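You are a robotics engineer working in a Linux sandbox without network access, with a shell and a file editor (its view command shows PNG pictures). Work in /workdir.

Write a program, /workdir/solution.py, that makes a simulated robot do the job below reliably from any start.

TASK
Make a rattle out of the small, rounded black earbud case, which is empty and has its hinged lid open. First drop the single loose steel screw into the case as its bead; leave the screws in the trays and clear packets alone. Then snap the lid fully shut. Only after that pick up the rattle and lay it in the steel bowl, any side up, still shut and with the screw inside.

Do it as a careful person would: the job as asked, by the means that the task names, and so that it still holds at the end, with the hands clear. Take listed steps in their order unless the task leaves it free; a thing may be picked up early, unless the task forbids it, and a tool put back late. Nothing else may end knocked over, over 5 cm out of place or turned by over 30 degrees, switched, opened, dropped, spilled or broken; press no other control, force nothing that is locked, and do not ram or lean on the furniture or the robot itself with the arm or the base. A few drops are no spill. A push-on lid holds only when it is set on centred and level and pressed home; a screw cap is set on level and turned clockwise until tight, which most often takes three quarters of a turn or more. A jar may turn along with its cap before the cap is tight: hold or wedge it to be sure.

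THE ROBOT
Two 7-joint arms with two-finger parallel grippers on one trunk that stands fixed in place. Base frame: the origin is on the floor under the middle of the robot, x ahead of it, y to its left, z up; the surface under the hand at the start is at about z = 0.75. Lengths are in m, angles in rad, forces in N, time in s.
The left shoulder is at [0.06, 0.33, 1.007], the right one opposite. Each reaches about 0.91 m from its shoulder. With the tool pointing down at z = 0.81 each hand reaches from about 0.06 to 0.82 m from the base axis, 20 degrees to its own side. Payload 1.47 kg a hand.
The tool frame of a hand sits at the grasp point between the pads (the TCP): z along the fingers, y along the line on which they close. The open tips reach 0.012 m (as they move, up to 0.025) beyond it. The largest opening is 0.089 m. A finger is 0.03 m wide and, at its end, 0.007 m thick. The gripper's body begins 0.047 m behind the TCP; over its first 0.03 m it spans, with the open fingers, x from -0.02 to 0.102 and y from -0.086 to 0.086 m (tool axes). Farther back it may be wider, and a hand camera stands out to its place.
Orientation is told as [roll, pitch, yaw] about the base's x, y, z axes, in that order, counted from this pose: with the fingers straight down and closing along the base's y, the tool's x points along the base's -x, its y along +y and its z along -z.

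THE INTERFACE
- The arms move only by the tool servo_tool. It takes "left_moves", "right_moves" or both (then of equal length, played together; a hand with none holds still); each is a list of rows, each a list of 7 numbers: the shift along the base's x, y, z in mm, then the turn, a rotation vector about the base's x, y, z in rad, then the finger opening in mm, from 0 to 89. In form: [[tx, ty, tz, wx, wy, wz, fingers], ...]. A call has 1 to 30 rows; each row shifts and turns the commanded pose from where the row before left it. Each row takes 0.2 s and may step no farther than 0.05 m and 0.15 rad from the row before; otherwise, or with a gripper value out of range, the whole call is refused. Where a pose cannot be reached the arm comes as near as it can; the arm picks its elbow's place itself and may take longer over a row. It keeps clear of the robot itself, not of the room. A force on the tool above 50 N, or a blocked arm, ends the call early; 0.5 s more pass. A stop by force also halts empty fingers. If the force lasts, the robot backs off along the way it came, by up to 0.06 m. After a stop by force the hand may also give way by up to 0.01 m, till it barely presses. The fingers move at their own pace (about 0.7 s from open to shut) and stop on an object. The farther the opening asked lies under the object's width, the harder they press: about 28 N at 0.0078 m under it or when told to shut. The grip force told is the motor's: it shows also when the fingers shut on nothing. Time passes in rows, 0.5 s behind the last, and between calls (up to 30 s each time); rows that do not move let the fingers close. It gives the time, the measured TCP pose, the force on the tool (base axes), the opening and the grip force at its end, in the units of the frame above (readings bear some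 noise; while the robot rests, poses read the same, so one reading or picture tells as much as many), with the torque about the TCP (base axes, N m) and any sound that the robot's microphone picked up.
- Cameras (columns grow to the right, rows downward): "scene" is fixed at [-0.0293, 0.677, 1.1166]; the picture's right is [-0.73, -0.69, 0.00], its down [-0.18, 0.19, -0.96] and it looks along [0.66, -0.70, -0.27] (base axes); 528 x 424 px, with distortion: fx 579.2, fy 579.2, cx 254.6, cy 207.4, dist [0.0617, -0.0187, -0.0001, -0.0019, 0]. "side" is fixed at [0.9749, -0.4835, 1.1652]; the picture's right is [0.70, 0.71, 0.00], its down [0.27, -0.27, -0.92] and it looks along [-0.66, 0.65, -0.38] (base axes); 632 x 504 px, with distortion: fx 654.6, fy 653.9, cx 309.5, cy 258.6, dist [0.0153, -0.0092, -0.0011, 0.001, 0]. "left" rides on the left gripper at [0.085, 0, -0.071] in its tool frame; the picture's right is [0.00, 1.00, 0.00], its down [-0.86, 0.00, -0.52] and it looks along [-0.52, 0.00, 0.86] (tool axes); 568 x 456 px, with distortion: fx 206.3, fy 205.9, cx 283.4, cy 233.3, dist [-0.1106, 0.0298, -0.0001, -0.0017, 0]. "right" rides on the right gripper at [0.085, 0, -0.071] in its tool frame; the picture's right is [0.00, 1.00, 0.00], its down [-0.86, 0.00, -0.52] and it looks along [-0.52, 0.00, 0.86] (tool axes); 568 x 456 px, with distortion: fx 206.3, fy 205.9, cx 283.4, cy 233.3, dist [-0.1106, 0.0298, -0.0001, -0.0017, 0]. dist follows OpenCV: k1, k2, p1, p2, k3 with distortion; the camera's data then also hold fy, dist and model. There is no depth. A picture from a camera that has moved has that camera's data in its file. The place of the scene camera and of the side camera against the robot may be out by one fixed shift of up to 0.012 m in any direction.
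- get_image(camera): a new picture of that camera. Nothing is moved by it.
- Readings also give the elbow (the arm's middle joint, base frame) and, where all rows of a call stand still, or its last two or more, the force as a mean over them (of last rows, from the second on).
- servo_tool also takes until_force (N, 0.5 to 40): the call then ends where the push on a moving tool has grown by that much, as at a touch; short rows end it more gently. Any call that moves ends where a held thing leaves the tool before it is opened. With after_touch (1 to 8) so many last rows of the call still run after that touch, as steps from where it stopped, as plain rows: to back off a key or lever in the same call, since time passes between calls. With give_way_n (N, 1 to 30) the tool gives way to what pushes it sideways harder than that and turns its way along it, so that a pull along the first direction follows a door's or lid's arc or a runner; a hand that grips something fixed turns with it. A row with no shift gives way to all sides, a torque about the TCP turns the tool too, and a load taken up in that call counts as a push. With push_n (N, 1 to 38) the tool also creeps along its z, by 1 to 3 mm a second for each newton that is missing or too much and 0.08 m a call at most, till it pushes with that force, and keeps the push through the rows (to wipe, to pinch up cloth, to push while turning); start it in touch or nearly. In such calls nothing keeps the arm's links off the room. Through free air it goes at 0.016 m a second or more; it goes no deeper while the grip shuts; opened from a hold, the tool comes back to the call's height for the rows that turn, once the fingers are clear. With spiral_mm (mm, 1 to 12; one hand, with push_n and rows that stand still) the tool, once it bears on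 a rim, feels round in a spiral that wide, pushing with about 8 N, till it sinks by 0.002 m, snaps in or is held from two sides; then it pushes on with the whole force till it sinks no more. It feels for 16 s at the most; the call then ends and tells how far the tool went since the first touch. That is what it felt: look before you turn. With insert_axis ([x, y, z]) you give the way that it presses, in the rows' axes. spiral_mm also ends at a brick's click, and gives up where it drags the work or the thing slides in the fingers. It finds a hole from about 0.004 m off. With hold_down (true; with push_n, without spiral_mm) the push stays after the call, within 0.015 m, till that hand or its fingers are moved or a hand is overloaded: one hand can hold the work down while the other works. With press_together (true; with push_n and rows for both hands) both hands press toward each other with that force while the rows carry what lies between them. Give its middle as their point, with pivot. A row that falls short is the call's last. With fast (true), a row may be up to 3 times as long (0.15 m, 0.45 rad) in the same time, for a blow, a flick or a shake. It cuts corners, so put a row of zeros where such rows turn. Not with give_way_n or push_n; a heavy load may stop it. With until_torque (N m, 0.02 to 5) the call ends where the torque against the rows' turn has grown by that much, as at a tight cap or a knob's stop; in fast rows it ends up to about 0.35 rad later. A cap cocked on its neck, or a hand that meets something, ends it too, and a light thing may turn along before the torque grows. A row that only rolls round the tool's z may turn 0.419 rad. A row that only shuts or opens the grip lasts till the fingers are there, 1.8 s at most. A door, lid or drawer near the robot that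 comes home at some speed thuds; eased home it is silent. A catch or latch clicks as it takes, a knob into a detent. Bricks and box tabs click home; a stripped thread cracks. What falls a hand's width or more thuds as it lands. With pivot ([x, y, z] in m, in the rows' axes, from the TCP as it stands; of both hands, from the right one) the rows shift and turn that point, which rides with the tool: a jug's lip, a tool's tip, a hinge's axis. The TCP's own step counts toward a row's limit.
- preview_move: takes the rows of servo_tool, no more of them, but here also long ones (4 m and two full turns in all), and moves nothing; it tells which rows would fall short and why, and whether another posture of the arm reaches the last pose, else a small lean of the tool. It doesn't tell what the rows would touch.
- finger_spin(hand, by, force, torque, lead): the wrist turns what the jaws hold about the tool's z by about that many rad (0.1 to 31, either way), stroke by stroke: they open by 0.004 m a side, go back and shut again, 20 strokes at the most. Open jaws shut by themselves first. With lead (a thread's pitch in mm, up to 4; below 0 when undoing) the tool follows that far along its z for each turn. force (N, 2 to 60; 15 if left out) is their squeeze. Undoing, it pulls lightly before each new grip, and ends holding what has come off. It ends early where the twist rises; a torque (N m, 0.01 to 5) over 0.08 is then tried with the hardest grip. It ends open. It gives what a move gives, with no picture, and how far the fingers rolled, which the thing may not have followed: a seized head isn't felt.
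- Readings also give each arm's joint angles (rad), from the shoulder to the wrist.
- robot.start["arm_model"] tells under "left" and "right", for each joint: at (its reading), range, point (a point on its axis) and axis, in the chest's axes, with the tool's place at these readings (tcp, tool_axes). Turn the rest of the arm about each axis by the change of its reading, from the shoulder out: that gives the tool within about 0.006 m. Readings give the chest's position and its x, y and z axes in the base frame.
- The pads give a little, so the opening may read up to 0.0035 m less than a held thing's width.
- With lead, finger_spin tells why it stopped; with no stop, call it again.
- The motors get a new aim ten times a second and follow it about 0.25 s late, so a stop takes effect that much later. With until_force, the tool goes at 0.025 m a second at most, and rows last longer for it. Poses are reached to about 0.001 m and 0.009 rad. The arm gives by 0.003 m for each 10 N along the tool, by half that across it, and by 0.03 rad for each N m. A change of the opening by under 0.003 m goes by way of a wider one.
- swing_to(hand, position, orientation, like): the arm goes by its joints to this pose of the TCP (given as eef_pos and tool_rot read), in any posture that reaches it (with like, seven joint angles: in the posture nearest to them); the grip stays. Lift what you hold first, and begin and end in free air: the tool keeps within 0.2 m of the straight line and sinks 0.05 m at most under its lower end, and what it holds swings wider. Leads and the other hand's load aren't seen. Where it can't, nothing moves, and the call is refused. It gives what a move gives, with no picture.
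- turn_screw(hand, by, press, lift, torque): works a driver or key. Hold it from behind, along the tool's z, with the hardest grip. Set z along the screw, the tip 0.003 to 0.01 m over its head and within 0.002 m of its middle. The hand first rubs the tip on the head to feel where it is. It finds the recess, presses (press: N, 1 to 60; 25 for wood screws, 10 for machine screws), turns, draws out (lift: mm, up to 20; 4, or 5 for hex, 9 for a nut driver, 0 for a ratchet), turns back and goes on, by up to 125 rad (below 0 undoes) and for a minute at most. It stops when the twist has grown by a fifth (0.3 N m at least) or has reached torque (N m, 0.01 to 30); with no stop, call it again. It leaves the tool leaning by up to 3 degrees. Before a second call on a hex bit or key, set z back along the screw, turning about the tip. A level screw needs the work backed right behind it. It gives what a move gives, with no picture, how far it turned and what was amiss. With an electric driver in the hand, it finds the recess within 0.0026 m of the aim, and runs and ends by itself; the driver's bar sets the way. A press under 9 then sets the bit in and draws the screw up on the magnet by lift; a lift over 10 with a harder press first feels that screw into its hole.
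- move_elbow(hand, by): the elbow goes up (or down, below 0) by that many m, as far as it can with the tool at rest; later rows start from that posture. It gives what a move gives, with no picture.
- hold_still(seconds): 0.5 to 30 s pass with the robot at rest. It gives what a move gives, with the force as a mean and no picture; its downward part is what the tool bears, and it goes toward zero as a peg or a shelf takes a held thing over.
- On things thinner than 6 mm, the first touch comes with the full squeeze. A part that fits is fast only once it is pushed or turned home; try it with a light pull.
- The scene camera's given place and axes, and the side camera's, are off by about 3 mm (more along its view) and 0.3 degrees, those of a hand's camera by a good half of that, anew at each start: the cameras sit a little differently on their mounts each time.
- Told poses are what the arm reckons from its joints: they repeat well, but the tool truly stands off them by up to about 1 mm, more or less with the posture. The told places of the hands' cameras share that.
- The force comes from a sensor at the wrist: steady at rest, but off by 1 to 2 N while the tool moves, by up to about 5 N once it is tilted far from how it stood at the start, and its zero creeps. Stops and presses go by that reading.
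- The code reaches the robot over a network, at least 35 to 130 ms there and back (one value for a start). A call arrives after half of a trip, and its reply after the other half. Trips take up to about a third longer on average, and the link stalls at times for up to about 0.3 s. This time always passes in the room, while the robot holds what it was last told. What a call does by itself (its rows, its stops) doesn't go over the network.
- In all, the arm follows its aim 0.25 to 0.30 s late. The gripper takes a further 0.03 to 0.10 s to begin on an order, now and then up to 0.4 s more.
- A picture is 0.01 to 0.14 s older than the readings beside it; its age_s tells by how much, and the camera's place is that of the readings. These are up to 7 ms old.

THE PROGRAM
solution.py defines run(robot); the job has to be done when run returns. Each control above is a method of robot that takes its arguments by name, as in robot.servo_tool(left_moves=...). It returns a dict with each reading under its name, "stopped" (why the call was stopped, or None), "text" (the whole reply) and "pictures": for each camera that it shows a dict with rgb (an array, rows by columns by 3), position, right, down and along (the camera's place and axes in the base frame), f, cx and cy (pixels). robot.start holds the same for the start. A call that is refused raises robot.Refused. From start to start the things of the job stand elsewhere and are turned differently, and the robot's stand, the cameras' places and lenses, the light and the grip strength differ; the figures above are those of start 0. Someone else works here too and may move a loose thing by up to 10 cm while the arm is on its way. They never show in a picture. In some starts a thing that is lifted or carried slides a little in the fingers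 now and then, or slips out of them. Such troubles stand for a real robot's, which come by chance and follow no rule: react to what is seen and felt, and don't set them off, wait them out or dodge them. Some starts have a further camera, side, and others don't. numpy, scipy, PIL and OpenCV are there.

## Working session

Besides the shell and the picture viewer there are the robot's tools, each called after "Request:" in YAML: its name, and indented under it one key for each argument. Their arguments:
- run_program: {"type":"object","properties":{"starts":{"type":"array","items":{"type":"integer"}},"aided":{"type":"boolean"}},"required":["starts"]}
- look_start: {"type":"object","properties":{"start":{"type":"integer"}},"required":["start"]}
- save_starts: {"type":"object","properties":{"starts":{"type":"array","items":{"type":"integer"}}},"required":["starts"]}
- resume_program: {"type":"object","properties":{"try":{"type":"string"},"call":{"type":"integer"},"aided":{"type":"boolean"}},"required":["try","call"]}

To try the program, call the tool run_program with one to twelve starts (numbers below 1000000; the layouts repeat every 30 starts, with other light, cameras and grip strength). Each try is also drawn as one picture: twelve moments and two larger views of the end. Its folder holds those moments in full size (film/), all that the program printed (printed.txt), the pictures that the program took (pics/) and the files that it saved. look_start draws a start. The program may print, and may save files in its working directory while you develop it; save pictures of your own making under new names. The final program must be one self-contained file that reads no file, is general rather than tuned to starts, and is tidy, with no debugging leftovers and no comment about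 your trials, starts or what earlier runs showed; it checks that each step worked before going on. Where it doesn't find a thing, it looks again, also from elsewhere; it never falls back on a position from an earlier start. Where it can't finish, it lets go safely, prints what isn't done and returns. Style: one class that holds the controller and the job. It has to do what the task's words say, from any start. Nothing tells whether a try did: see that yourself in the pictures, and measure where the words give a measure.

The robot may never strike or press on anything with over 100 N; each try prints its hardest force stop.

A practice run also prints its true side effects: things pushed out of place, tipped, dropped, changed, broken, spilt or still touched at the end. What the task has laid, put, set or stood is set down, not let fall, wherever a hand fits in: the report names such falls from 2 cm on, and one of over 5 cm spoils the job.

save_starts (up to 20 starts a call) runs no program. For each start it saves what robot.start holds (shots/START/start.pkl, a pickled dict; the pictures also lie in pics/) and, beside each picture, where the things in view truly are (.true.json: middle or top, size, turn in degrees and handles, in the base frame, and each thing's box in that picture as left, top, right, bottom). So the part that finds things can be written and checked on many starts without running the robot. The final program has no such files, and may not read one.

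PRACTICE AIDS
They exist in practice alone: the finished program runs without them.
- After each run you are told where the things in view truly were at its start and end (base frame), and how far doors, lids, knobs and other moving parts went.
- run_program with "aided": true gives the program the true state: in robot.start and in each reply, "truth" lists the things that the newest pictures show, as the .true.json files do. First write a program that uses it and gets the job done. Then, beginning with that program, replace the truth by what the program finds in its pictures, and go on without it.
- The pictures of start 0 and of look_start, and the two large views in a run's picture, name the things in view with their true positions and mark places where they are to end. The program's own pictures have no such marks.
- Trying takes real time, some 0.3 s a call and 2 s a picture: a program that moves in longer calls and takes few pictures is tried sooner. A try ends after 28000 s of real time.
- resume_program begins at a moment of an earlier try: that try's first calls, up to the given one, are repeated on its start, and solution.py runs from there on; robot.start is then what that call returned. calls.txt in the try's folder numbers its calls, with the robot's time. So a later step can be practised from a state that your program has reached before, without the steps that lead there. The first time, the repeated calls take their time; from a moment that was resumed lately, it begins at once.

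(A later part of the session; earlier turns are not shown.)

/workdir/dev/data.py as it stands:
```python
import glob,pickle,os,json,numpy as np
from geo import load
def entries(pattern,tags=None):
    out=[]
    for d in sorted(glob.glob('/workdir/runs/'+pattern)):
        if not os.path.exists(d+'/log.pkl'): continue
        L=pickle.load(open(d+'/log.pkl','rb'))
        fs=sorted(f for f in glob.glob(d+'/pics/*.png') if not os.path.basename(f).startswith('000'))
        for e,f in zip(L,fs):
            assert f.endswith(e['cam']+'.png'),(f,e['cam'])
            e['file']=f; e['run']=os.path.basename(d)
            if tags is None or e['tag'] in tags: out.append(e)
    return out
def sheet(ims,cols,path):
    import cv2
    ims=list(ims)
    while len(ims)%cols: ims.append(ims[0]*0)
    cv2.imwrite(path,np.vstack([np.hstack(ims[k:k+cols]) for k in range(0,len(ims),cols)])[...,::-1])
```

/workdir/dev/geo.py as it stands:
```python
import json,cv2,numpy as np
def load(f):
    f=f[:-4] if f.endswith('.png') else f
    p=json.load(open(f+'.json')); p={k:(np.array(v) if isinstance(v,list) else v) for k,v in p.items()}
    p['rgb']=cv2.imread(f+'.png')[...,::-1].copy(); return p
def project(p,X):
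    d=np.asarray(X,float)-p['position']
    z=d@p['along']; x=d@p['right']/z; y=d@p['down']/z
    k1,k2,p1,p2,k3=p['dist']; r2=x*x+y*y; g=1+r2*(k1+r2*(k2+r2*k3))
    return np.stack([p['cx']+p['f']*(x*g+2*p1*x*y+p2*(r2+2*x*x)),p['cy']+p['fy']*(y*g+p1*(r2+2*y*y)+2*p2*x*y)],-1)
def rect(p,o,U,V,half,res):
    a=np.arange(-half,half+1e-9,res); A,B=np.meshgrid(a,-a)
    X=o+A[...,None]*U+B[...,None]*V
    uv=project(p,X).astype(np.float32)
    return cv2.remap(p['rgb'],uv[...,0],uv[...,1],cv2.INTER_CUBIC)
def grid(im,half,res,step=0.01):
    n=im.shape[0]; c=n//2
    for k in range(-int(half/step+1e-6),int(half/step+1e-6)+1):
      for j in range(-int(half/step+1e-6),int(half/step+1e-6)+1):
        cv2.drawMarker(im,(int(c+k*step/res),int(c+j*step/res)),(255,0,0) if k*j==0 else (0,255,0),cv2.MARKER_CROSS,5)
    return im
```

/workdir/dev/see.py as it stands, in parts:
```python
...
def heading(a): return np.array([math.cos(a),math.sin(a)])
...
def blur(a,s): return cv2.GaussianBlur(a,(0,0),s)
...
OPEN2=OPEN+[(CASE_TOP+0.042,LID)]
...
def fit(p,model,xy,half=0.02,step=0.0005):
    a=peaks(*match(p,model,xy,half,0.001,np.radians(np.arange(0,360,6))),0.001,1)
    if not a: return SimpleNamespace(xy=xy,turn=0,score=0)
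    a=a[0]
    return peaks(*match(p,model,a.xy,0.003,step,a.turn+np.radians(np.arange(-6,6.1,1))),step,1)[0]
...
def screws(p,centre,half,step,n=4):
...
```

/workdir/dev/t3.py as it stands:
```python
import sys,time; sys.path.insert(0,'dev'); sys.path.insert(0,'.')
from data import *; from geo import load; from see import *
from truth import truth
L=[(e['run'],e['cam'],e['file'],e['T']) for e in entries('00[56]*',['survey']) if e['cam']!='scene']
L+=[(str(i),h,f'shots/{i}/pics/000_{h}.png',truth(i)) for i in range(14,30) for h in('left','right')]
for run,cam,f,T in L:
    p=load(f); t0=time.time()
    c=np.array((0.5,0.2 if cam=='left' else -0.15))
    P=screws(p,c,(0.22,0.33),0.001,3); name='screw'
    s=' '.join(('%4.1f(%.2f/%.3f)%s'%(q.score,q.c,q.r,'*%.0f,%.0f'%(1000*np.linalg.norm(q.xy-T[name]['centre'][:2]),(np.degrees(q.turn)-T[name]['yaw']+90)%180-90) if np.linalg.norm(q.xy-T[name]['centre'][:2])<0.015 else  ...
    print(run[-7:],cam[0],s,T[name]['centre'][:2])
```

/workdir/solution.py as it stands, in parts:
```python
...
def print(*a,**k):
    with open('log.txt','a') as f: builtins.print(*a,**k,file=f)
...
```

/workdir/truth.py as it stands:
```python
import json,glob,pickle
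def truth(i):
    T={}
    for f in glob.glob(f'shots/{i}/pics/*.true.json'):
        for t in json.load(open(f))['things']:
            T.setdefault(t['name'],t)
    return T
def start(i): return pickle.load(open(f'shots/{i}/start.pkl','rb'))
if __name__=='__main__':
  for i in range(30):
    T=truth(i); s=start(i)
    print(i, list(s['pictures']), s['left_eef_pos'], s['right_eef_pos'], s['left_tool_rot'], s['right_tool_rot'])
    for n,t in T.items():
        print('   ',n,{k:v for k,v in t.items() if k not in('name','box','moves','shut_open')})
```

View /workdir/pics/m.png

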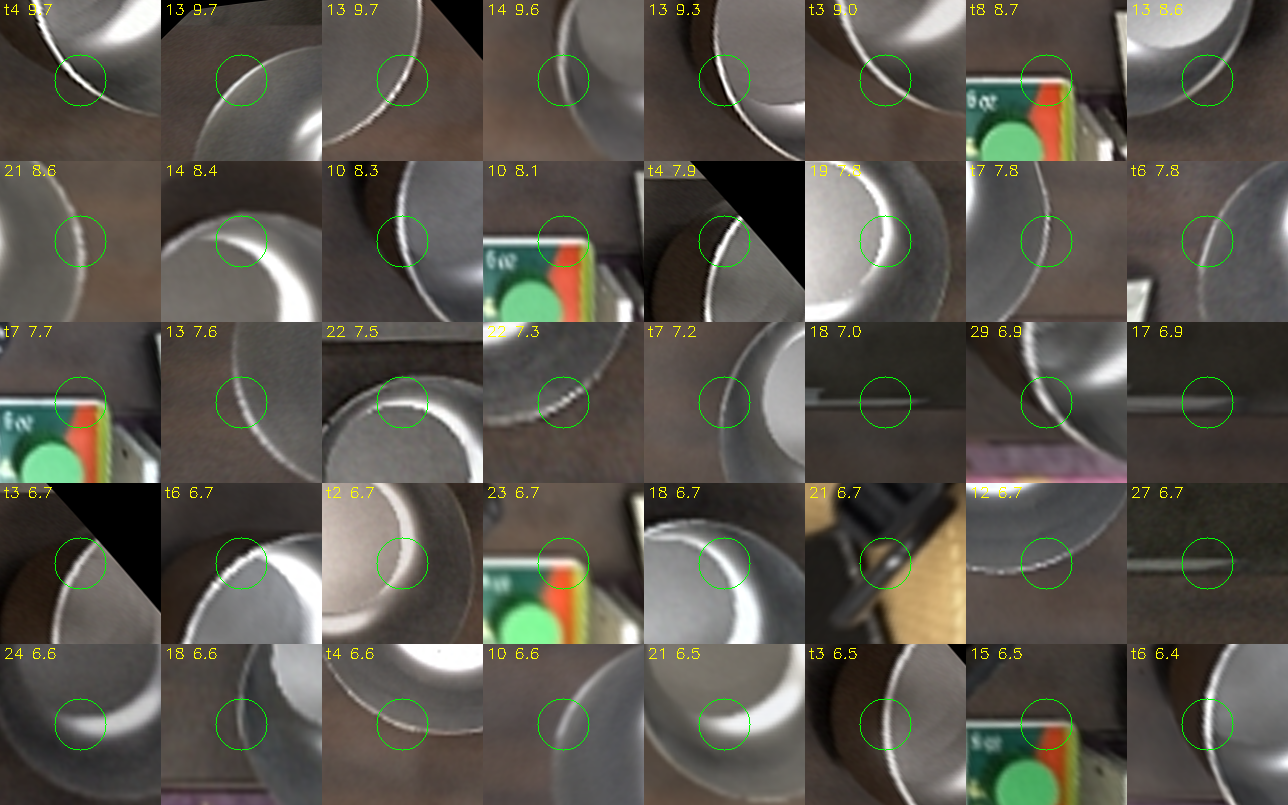

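```bash
cd /workdir && cat >> dev/see.py <<'E'
def bars(gray,step,turns):
    mm=0.001/step
    r=int(16*mm); y,x=np.mgrid[-r:r+1,-r:r+1]/mm
    soft=blur(gray,0.8*mm)
    best=np.zeros_like(gray); turn=np.zeros_like(gray)
    for a in turns:
        along,across=x*math.cos(a)+y*math.sin(a),y*math.cos(a)-x*math.sin(a)
        parts=[]
        for s in (-6,0,6):
            k=np.exp(-((along-s)/2.8)**4-across**2)
            parts.append(cv2.filter2D(gray,-1,k/k.sum()))
        ring=abs(np.hypot(np.maximum(abs(along)-8.5,0),across)-5.5)<0.7/mm
        around=cv2.dilate(soft,np.uint8(ring))
        low=np.min(parts,0)-around
        sc=np.minimum((low+np.mean(parts,0)-around)/2,3*low)
        turn[sc>best]=a; best=np.maximum(best,sc)
    return best,turn
E
time python dev/t3.py | awk '{print $1,$2,$3,$4,$5,$6,$7,$8}' | cut -c1-100
```

```text
_start0 l 14.6(0.44/0.010)*2,-3 0.7(0.02/0.014) 0.7(0.03/0.019) [0.532, 0.034] 
_start0 r 16.6(0.50/0.010)*2,-3 1.3(0.07/0.036) 1.1(0.06/0.036) [0.532, 0.034] 
start10 l 12.8(0.35/0.007)*4,11 1.3(0.06/0.021) 1.1(0.05/0.022) [0.46, -0.059] 
start10 r 21.1(0.64/0.010)*2,1 6.5(0.25/0.018) 2.2(0.16/0.051) [0.46, -0.059] 
start11 l 15.8(0.53/0.013)*2,2 1.3(0.05/0.019) 0.7(0.06/0.064) [0.405, 0.152] 
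start11 r 23.1(0.63/0.007)*2,-8 1.3(0.07/0.032) 1.3(0.07/0.036) [0.405, 0.152] 
start12 l 21.3(0.65/0.011)*2,-2 2.5(0.10/0.019) 2.0(0.07/0.015) [0.386, 0.097] 
start12 r 20.4(0.62/0.011)*1,-2 1.3(0.07/0.034) 1.3(0.09/0.050) [0.386, 0.097] 
start13 l 2.0(0.13/0.046) 1.5(0.08/0.035) 1.4(0.07/0.026) [0.331, -0.21] 
start13 r 16.8(0.52/0.011)*1,2 1.5(0.10/0.046) 1.3(0.06/0.024) [0.331, -0.21] 
_start2 l 19.1(0.79/0.022)*1,2 1.7(0.07/0.021) 1.3(0.06/0.028) [0.379, 0.029] 
_start2 r 16.6(0.51/0.011)*1,2 1.5(0.09/0.039) 1.3(0.10/0.056) [0.379, 0.029] 
_start3 l 2.6(0.08/0.009)*2,2 2.0(0.07/0.013) 1.5(0.19/0.104) [0.58, 0.004] 
_start3 r 3.7(0.21/0.037)*4,-18 2.1(0.13/0.045) 1.5(0.09/0.044) [0.58, 0.004] 
_start4 l 27.1(0.77/0.008)*1,5 1.7(0.07/0.023) 1.6(0.07/0.022) [0.442, 0.001] 
_start4 r 18.6(0.58/0.011)*1,5 1.4(0.11/0.061) 1.0(0.06/0.046) [0.442, 0.001] 
_start5 l 20.4(0.62/0.010)*3,-2 1.9(0.07/0.019) 1.1(0.04/0.015) [0.35, 0.082] 
_start5 r 28.5(0.76/0.007)*5,8 1.6(0.06/0.016) 1.5(0.07/0.027) [0.35, 0.082] 
_start6 l 4.2(0.19/0.024) 0.8(0.03/0.016) 0.7(0.03/0.016) [0.394, -0.306] 
_start6 r 12.3(0.35/0.008)*2,-5 1.6(0.07/0.021) 1.5(0.12/0.058) [0.394, -0.306] 
_start7 l 18.1(0.53/0.009)*4,3 1.7(0.08/0.024) 1.6(0.07/0.027) [0.465, 0.048] 
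_start7 r 22.6(0.65/0.009)*1,-7 2.6(0.16/0.044) 1.1(0.06/0.035) [0.465, 0.048] 
_start8 l 20.3(0.66/0.012)*1,10 2.5(0.10/0.020) 2.3(0.09/0.020) [0.418, -0.042] 
_start8 r 27.9(0.78/0.008)*1,0 2.4(0.13/0.033) 1.1(0.05/0.028) [0.418, -0.042] 
_start9 l 2.2(0.11/0.030) 1.3(0.14/0.088) 0.6(0.05/0.061) [0.441, -0.189] 
_start9 r 9.6(0.32/0.014)*1,0 1.1(0.06/0.034) 1.1(0.06/0.039) [0.441, -0.189] 
14 l 12.6(0.36/0.009)*0,7 2.4(0.12/0.029) 1.6(0.08/0.030) [0.37, -0.014] 
14 r 22.1(0.78/0.015)*2,-3 1.3(0.06/0.030) 1.3(0.08/0.044) [0.37, -0.014] 
15 l 19.2(0.89/0.026)*3,4 1.1(0.05/0.028) 0.7(0.04/0.035) [0.381, 0.053] 
15 r 1.8(0.11/0.042) 1.7(0.20/0.097) 1.1(0.06/0.034) [0.381, 0.053] 
16 l 2.6(0.20/0.059) 1.9(0.12/0.041) 1.4(0.11/0.055) [0.614, -0.022] 
16 r 20.6(0.83/0.020)*2,7 1.6(0.08/0.029) 1.5(0.11/0.054) [0.614, -0.022] 
17 l 10.9(0.83/0.056)*3,-2 3.2(0.14/0.023) 2.1(0.11/0.032) [0.383, 0.22] 
17 r 1.5(0.04/0.008) 1.4(0.06/0.023) 1.2(0.06/0.032) [0.383, 0.22] 
18 l 3.3(0.39/0.097) 2.9(0.16/0.033) 1.6(0.08/0.027) [0.41, -0.134] 
18 r 30.3(0.84/0.008)*6,0 2.9(0.13/0.025) 1.4(0.07/0.030) [0.41, -0.134] 
19 l 13.2(0.50/0.018)*1,2 2.8(0.37/0.113) 1.6(0.07/0.027) [0.416, 0.08] 
19 r 1.9(0.13/0.045) 1.8(0.24/0.112) 1.8(0.10/0.032) [0.416, 0.08] 
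20 l 11.9(0.36/0.010)*2,-2 1.0(0.04/0.019) 1.0(0.05/0.026) [0.574, 0.039] 
20 r 18.4(0.60/0.013)*2,-2 1.4(0.09/0.045) 1.3(0.11/0.066) [0.574, 0.039] 
21 l 2.0(0.07/0.013) 1.8(0.08/0.026) 1.6(0.11/0.051) [0.391, -0.136] 
21 r 27.6(0.82/0.010)*2,-1 2.0(0.08/0.019) 1.6(0.07/0.021) [0.391, -0.136] 
22 l 18.6(0.77/0.022)*4,1 1.8(0.14/0.061) 1.8(0.10/0.038) [0.561, 0.021] 
22 r 19.7(0.57/0.009)*1,1 1.1(0.04/0.012) 1.1(0.06/0.040) [0.561, 0.021] 
23 l 23.7(0.79/0.013)*1,-4 3.4(0.13/0.019) 2.5(0.12/0.028) [0.364, 0.206] 
23 r 1.8(0.11/0.040) 0.9(0.06/0.046) 0.8(0.04/0.032) [0.364, 0.206] 
24 l 19.2(0.68/0.016)*4,0 4.4(0.27/0.042) 2.4(0.12/0.030) [0.409, 0.035] 
24 r 4.6(0.61/0.112) 2.4(0.18/0.054) 2.2(0.19/0.067) [0.409, 0.035] 
25 l 19.1(0.58/0.010)*3,2 2.5(0.10/0.019) 2.1(0.20/0.076) [0.4, 0.044] 
25 r 17.4(0.62/0.016)*3,2 1.3(0.12/0.073) 1.3(0.08/0.040) [0.4, 0.044] 
26 l 10.8(0.29/0.007)*3,-5 1.2(0.10/0.057) 1.0(0.07/0.048) [0.54, -0.033] 
26 r 20.4(0.61/0.010)*3,-5 1.1(0.05/0.029) 1.0(0.04/0.026) [0.54, -0.033] 
27 l 1.8(0.09/0.028) 1.6(0.09/0.032) 1.5(0.05/0.016) [0.587, 0.026] 
27 r 1.6(0.11/0.048) 1.2(0.04/0.018) 0.9(0.03/0.017) [0.587, 0.026] 
28 l 11.0(0.32/0.009)*0,-6 1.6(0.06/0.021) 1.5(0.06/0.022) [0.522, 0.189] 
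28 r 2.2(0.14/0.047) 1.0(0.05/0.027) 1.0(0.04/0.022) [0.522, 0.189] 
29 l 12.1(0.37/0.010)*1,4 2.1(0.10/0.027) 1.1(0.05/0.022) [0.467, 0.059] 
29 r 4.1(0.13/0.012)*2,4 1.8(0.11/0.039) 1.3(0.11/0.066) [0.467, 0.059] 
real	0m34.790s
user	0m34.480s
sys	0m0.496s
```

```bash
cd /workdir && cat >> dev/see.py <<'E'
def top_view(picture, centre, z, half, step, turn=0.):
    nx,ny=(np.broadcast_to(half,2)/step).round().astype(int)
    u,v=np.meshgrid(step*np.arange(-nx,nx+1),step*np.arange(-ny,ny+1))
    xy=np.array(centre)+u[...,None]*heading(turn)+v[...,None]*heading(turn+math.pi/2)
    ray=np.dstack([xy,np.full_like(u,z)])-picture['position']
    depth=np.maximum(ray@picture['along'],1e-3)
    a,b=ray@picture['right']/depth,ray@picture['down']/depth
    k1,k2,p1,p2,k3=picture['dist']; r2=np.minimum(a*a+b*b,9.)
    g=1+r2*(k1+r2*(k2+r2*k3))
    col=picture['cx']+picture['f']*(a*g+2*p1*a*b+p2*(r2+2*a*a))
    row=picture['cy']+picture['fy']*(b*g+p1*(r2+2*b*b)+2*p2*a*b)
    h,w=picture['rgb'].shape[:2]
    seen=(col>1)&(col<w-2)&(row>1)&(row<h-2)&(b<0.07)
    img=cv2.remap(picture['rgb'].astype(np.float32),col.astype(np.float32),row.astype(np.float32),cv2.INTER_CUBIC,borderMode=cv2.BORDER_REPLICATE)
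    return np.log(np.maximum(img,0)+20),seen
E
cat > dev/t5.py <<'E'
import sys,time; sys.path.insert(0,'dev'); sys.path.insert(0,'.')
from data import *; from geo import load,rect; from see import *
for e in entries('00[56]*',['screw_over']):
    p=load(e['file']); T=e['T']['screw']; c=np.array(T['centre'][:2])
    P=screws(p,c+[0.003,0.004],0.04,0.0005,2)
    q=P[0]; a=np.radians(T['yaw']); d=(q.xy-c)*1000
    print(e['run'],'%.1f %.2f'%(q.score,q.c),'2nd %.1f'%(P[1].score if len(P)>1 else 0),'%.1f %.1f'%(d@heading(a),d@heading(a+np.pi/2)),(np.degrees(q.turn)-T['yaw']+90)%180-90)
ims=[]
for r in (0,2,3,4,5,7,9,10,11,12):
    E=entries('00[56]_start%d'%r,['case_b','case_c','dropped']); 
    b=[e for e in E if e['tag']=='case_b'][0]; d=E[-1]
    if d['tag']!='dropped': d=[e for e in E if e['tag']=='case_c'][-1]
    G=[]
    for e in (b,d):
        p=load(e['file']); q=fit(p,OPEN2,np.array(e['T']['earbud case']['centre'][:2]))
        G.append(top_view(p,q.xy,CASE_TOP-0.006,(0.032,0.024),0.0004,q.turn)[0][...,2])
    off=np.median(G[1]-G[0]); D=G[1]-off-cv2.dilate(G[0],np.ones((5,5),np.uint8))
    print(r,off,D.max())
    im=np.vstack([(G[0]-3)*95,(G[1]-3)*95,D*200]); ims.append(np.dstack([np.uint8(np.clip(im,0,255))]*3))
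sheet(ims,5,'pics/m.png')
E
python dev/t5.py
```

```text
005_start0 25.4 0.73 2nd 1.1 0.8 -1.4 -3.0
006_start10 19.1 0.55 2nd 1.1 1.2 -3.0 1.0
006_start11 13.2 0.35 2nd 1.5 -2.6 -1.6 1.9999847
006_start11 13.5 0.36 2nd 0.9 -1.7 -1.2 1.9999847
006_start12 9.2 0.32 2nd 1.8 1.4 -0.8 -2.0
006_start13 9.1 0.51 2nd 1.6 -0.1 3.0 -8.000015
006_start13 10.2 0.55 2nd 1.5 0.9 2.8 -8.000015
006_start13 10.1 0.54 2nd 0.7 -0.0 2.5 -8.000015
006_start2 19.0 0.64 2nd 0.9 0.8 0.8 2.0
006_start3 29.8 0.93 2nd 0.8 -1.6 -0.3 1.9999924
006_start4 26.5 0.77 2nd 1.4 0.0 -1.8 -5.0
006_start4 2.2 0.54 2nd 1.2 20.1 49.7 -62.0
006_start4 2.3 0.23 2nd 1.6 -47.6 30.7 70.0
006_start5 16.2 0.43 2nd 1.3 -1.0 -0.1 -2.0
006_start6 35.1 1.00 2nd 1.2 0.4 -2.0 -5.0
006_start6 35.8 1.01 2nd 1.3 0.4 -2.0 -5.0
006_start6 37.0 1.04 2nd 1.3 -0.3 -1.8 -5.0
006_start7 9.1 0.25 2nd 0.6 -0.5 0.5 3.0
006_start8 8.7 0.24 2nd 1.5 0.5 0.5 0.0
006_start8 28.9 0.79 2nd 1.3 1.1 0.2 -5.0
006_start8 32.6 0.91 2nd 1.2 1.6 -0.9 6.0
006_start9 15.1 0.44 2nd 2.6 -1.1 0.3 0.0
0 -0.0051596165 1.3717322
2 0.04299903 1.5881481
3 0.011081696 1.6754146
4 -0.027471542 0.20462513
5 0.1525271 1.315455
7 -0.06659794 1.4465976
9 -0.03247404 1.3668094
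10 -0.040524483 1.4843321
11 0.0055947304 1.5766203
12 0.028496742 1.6007707
```

View /workdir/pics/m.png

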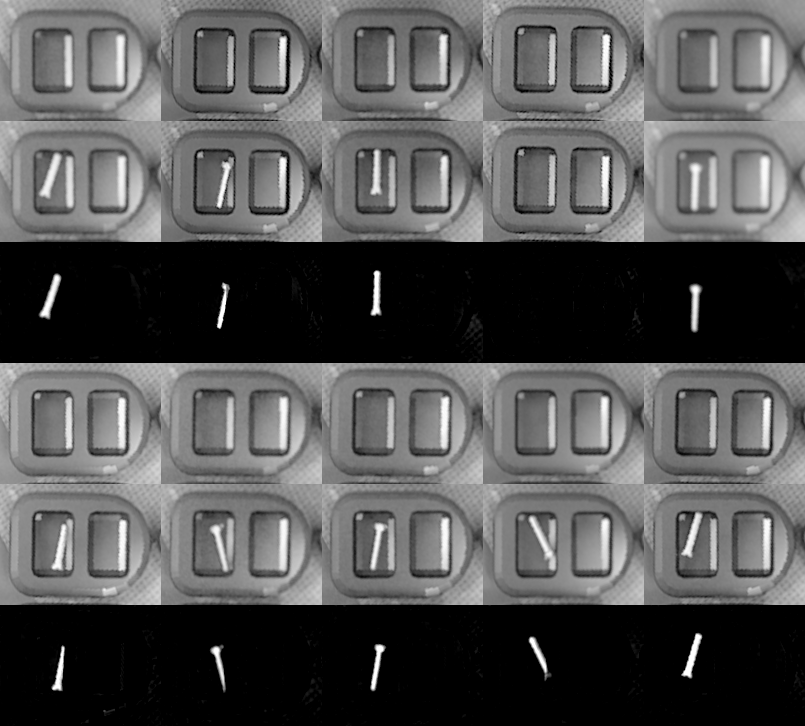

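```bash
cd /workdir && python - <<'E'
import sys; sys.path.insert(0,'dev')
from data import *; from geo import *
from truth import *
SH={'left':np.array([0.06,0.33]),'right':np.array([0.06,-0.33])}
for i in range(30):
    T=truth(i); c,s,b=[np.array(T[n]['centre'][:2]) for n in('earbud case','screw','steel bowl')]
    a=np.radians(-42); U=np.array([np.cos(a),np.sin(a)]); V=np.array([-U[1],U[0]])
    r=lambda *ps:min((round(max(np.linalg.norm(p-SH[h]) for p in ps),3),h[0]) for h in SH)
    d=(s-c)*1000; db=b-s
    flag=np.linalg.norm(d)<130 or np.linalg.norm(db)<0.125 or r(c,b)[0]>0.69 or r(c,s)[0]>0.66
    if flag: print(i,'sc',*r(c,s),'cb',*r(c,b),'screw uv %.0f %.0f yaw %.0f'%(d@U,d@V,(T['screw']['yaw']+42)%180),'rim %.0f dir %.0f'%(np.linalg.norm(db)*1000-60,(np.degrees(np.arctan2(db[1],db[0]))-T['screw']['yaw'])%180),'case-bowl %.0f'%(1000*np.linalg.norm(b-c)))
# moves in the logs
for r in range(14):
    E=entries('00[56]_start%d'%r)
    for a,b in zip(E,E[1:]):
        for n in('screw','earbud case','steel bowl'):
            d=np.linalg.norm(np.array(a['T'][n]['centre'][:2])-b['T'][n]['centre'][:2])
            if d>0.004 and (n=='steel bowl' or b['tag'] in('survey','case_a','case_b','screw_over','screw_hover','screw_low') or (n!='screw' and b['tag'] in('case_c','drop_hover','dropped','lid_hover','shut_over','pick_hover'))): print(r,n,a['tag'],b['tag'],round(d,3))
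E=[e for e in entries('00[56]*',['shut']) if e['cam']=='scene']
ims=[]
for e in E:
    p=load(e['file']); r=[x for x in entries(e['run'],['shut']) if x['cam']!='scene'][0]; q=load(r['file'])
    X=-q['down']*[1,1,0]; X/=np.linalg.norm(X); tcp=np.array(q['position'])-0.085*X-[0,0,0.071]; Y=q['right']
    f=abs(p['along']@X)
    if f>0.75 and e['run'][9:] not in('6','13','8'):
        im=rect(p,tcp+[0,0,0.02],Y,np.array([0,0,1.]),0.08,0.0005); ims.append(grid(im,0.08,0.0005,0.02))
print(len(ims)); sheet(ims[:4],4,'pics/m.png')
E
```

```text
0 sc 0.596 r cb 0.7 l screw uv -151 67 yaw 85 rim 242 dir 36 case-bowl 447
3 sc 0.618 r cb 0.619 r screw uv -24 74 yaw 140 rim 150 dir 34 case-bowl 252
9 sc 0.533 r cb 0.663 l screw uv -32 -126 yaw 32 rim 406 dir 86 case-bowl 381
10 sc 0.483 r cb 0.593 r screw uv -101 54 yaw 71 rim 87 dir 52 case-bowl 254
16 sc 0.634 r cb 0.7 l screw uv -52 81 yaw 35 rim 147 dir 95 case-bowl 303
17 sc 0.63 l cb 0.63 l screw uv -315 102 yaw 94 rim 62 dir 171 case-bowl 379
20 sc 0.633 r cb 0.7 l screw uv -123 99 yaw 174 rim 138 dir 161 case-bowl 354
21 sc 0.488 r cb 0.627 l screw uv -68 -86 yaw 83 rim 376 dir 45 case-bowl 423
22 sc 0.612 r cb 0.7 l screw uv -121 77 yaw 41 rim 241 dir 107 case-bowl 445
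26 sc 0.58 r cb 0.7 l screw uv -100 23 yaw 167 rim 268 dir 135 case-bowl 407
27 sc 0.63 l cb 0.598 r screw uv -34 95 yaw 45 rim 109 dir 142 case-bowl 216
28 sc 0.627 l cb 0.627 l screw uv -188 243 yaw 78 rim 52 dir 62 case-bowl 417
29 sc 0.563 r cb 0.654 r screw uv -175 147 yaw 108 rim 42 dir 6 case-bowl 323
4 screw screw_hover screw_low 0.015
4 earbud case screw_hover screw_low 0.009
1
```

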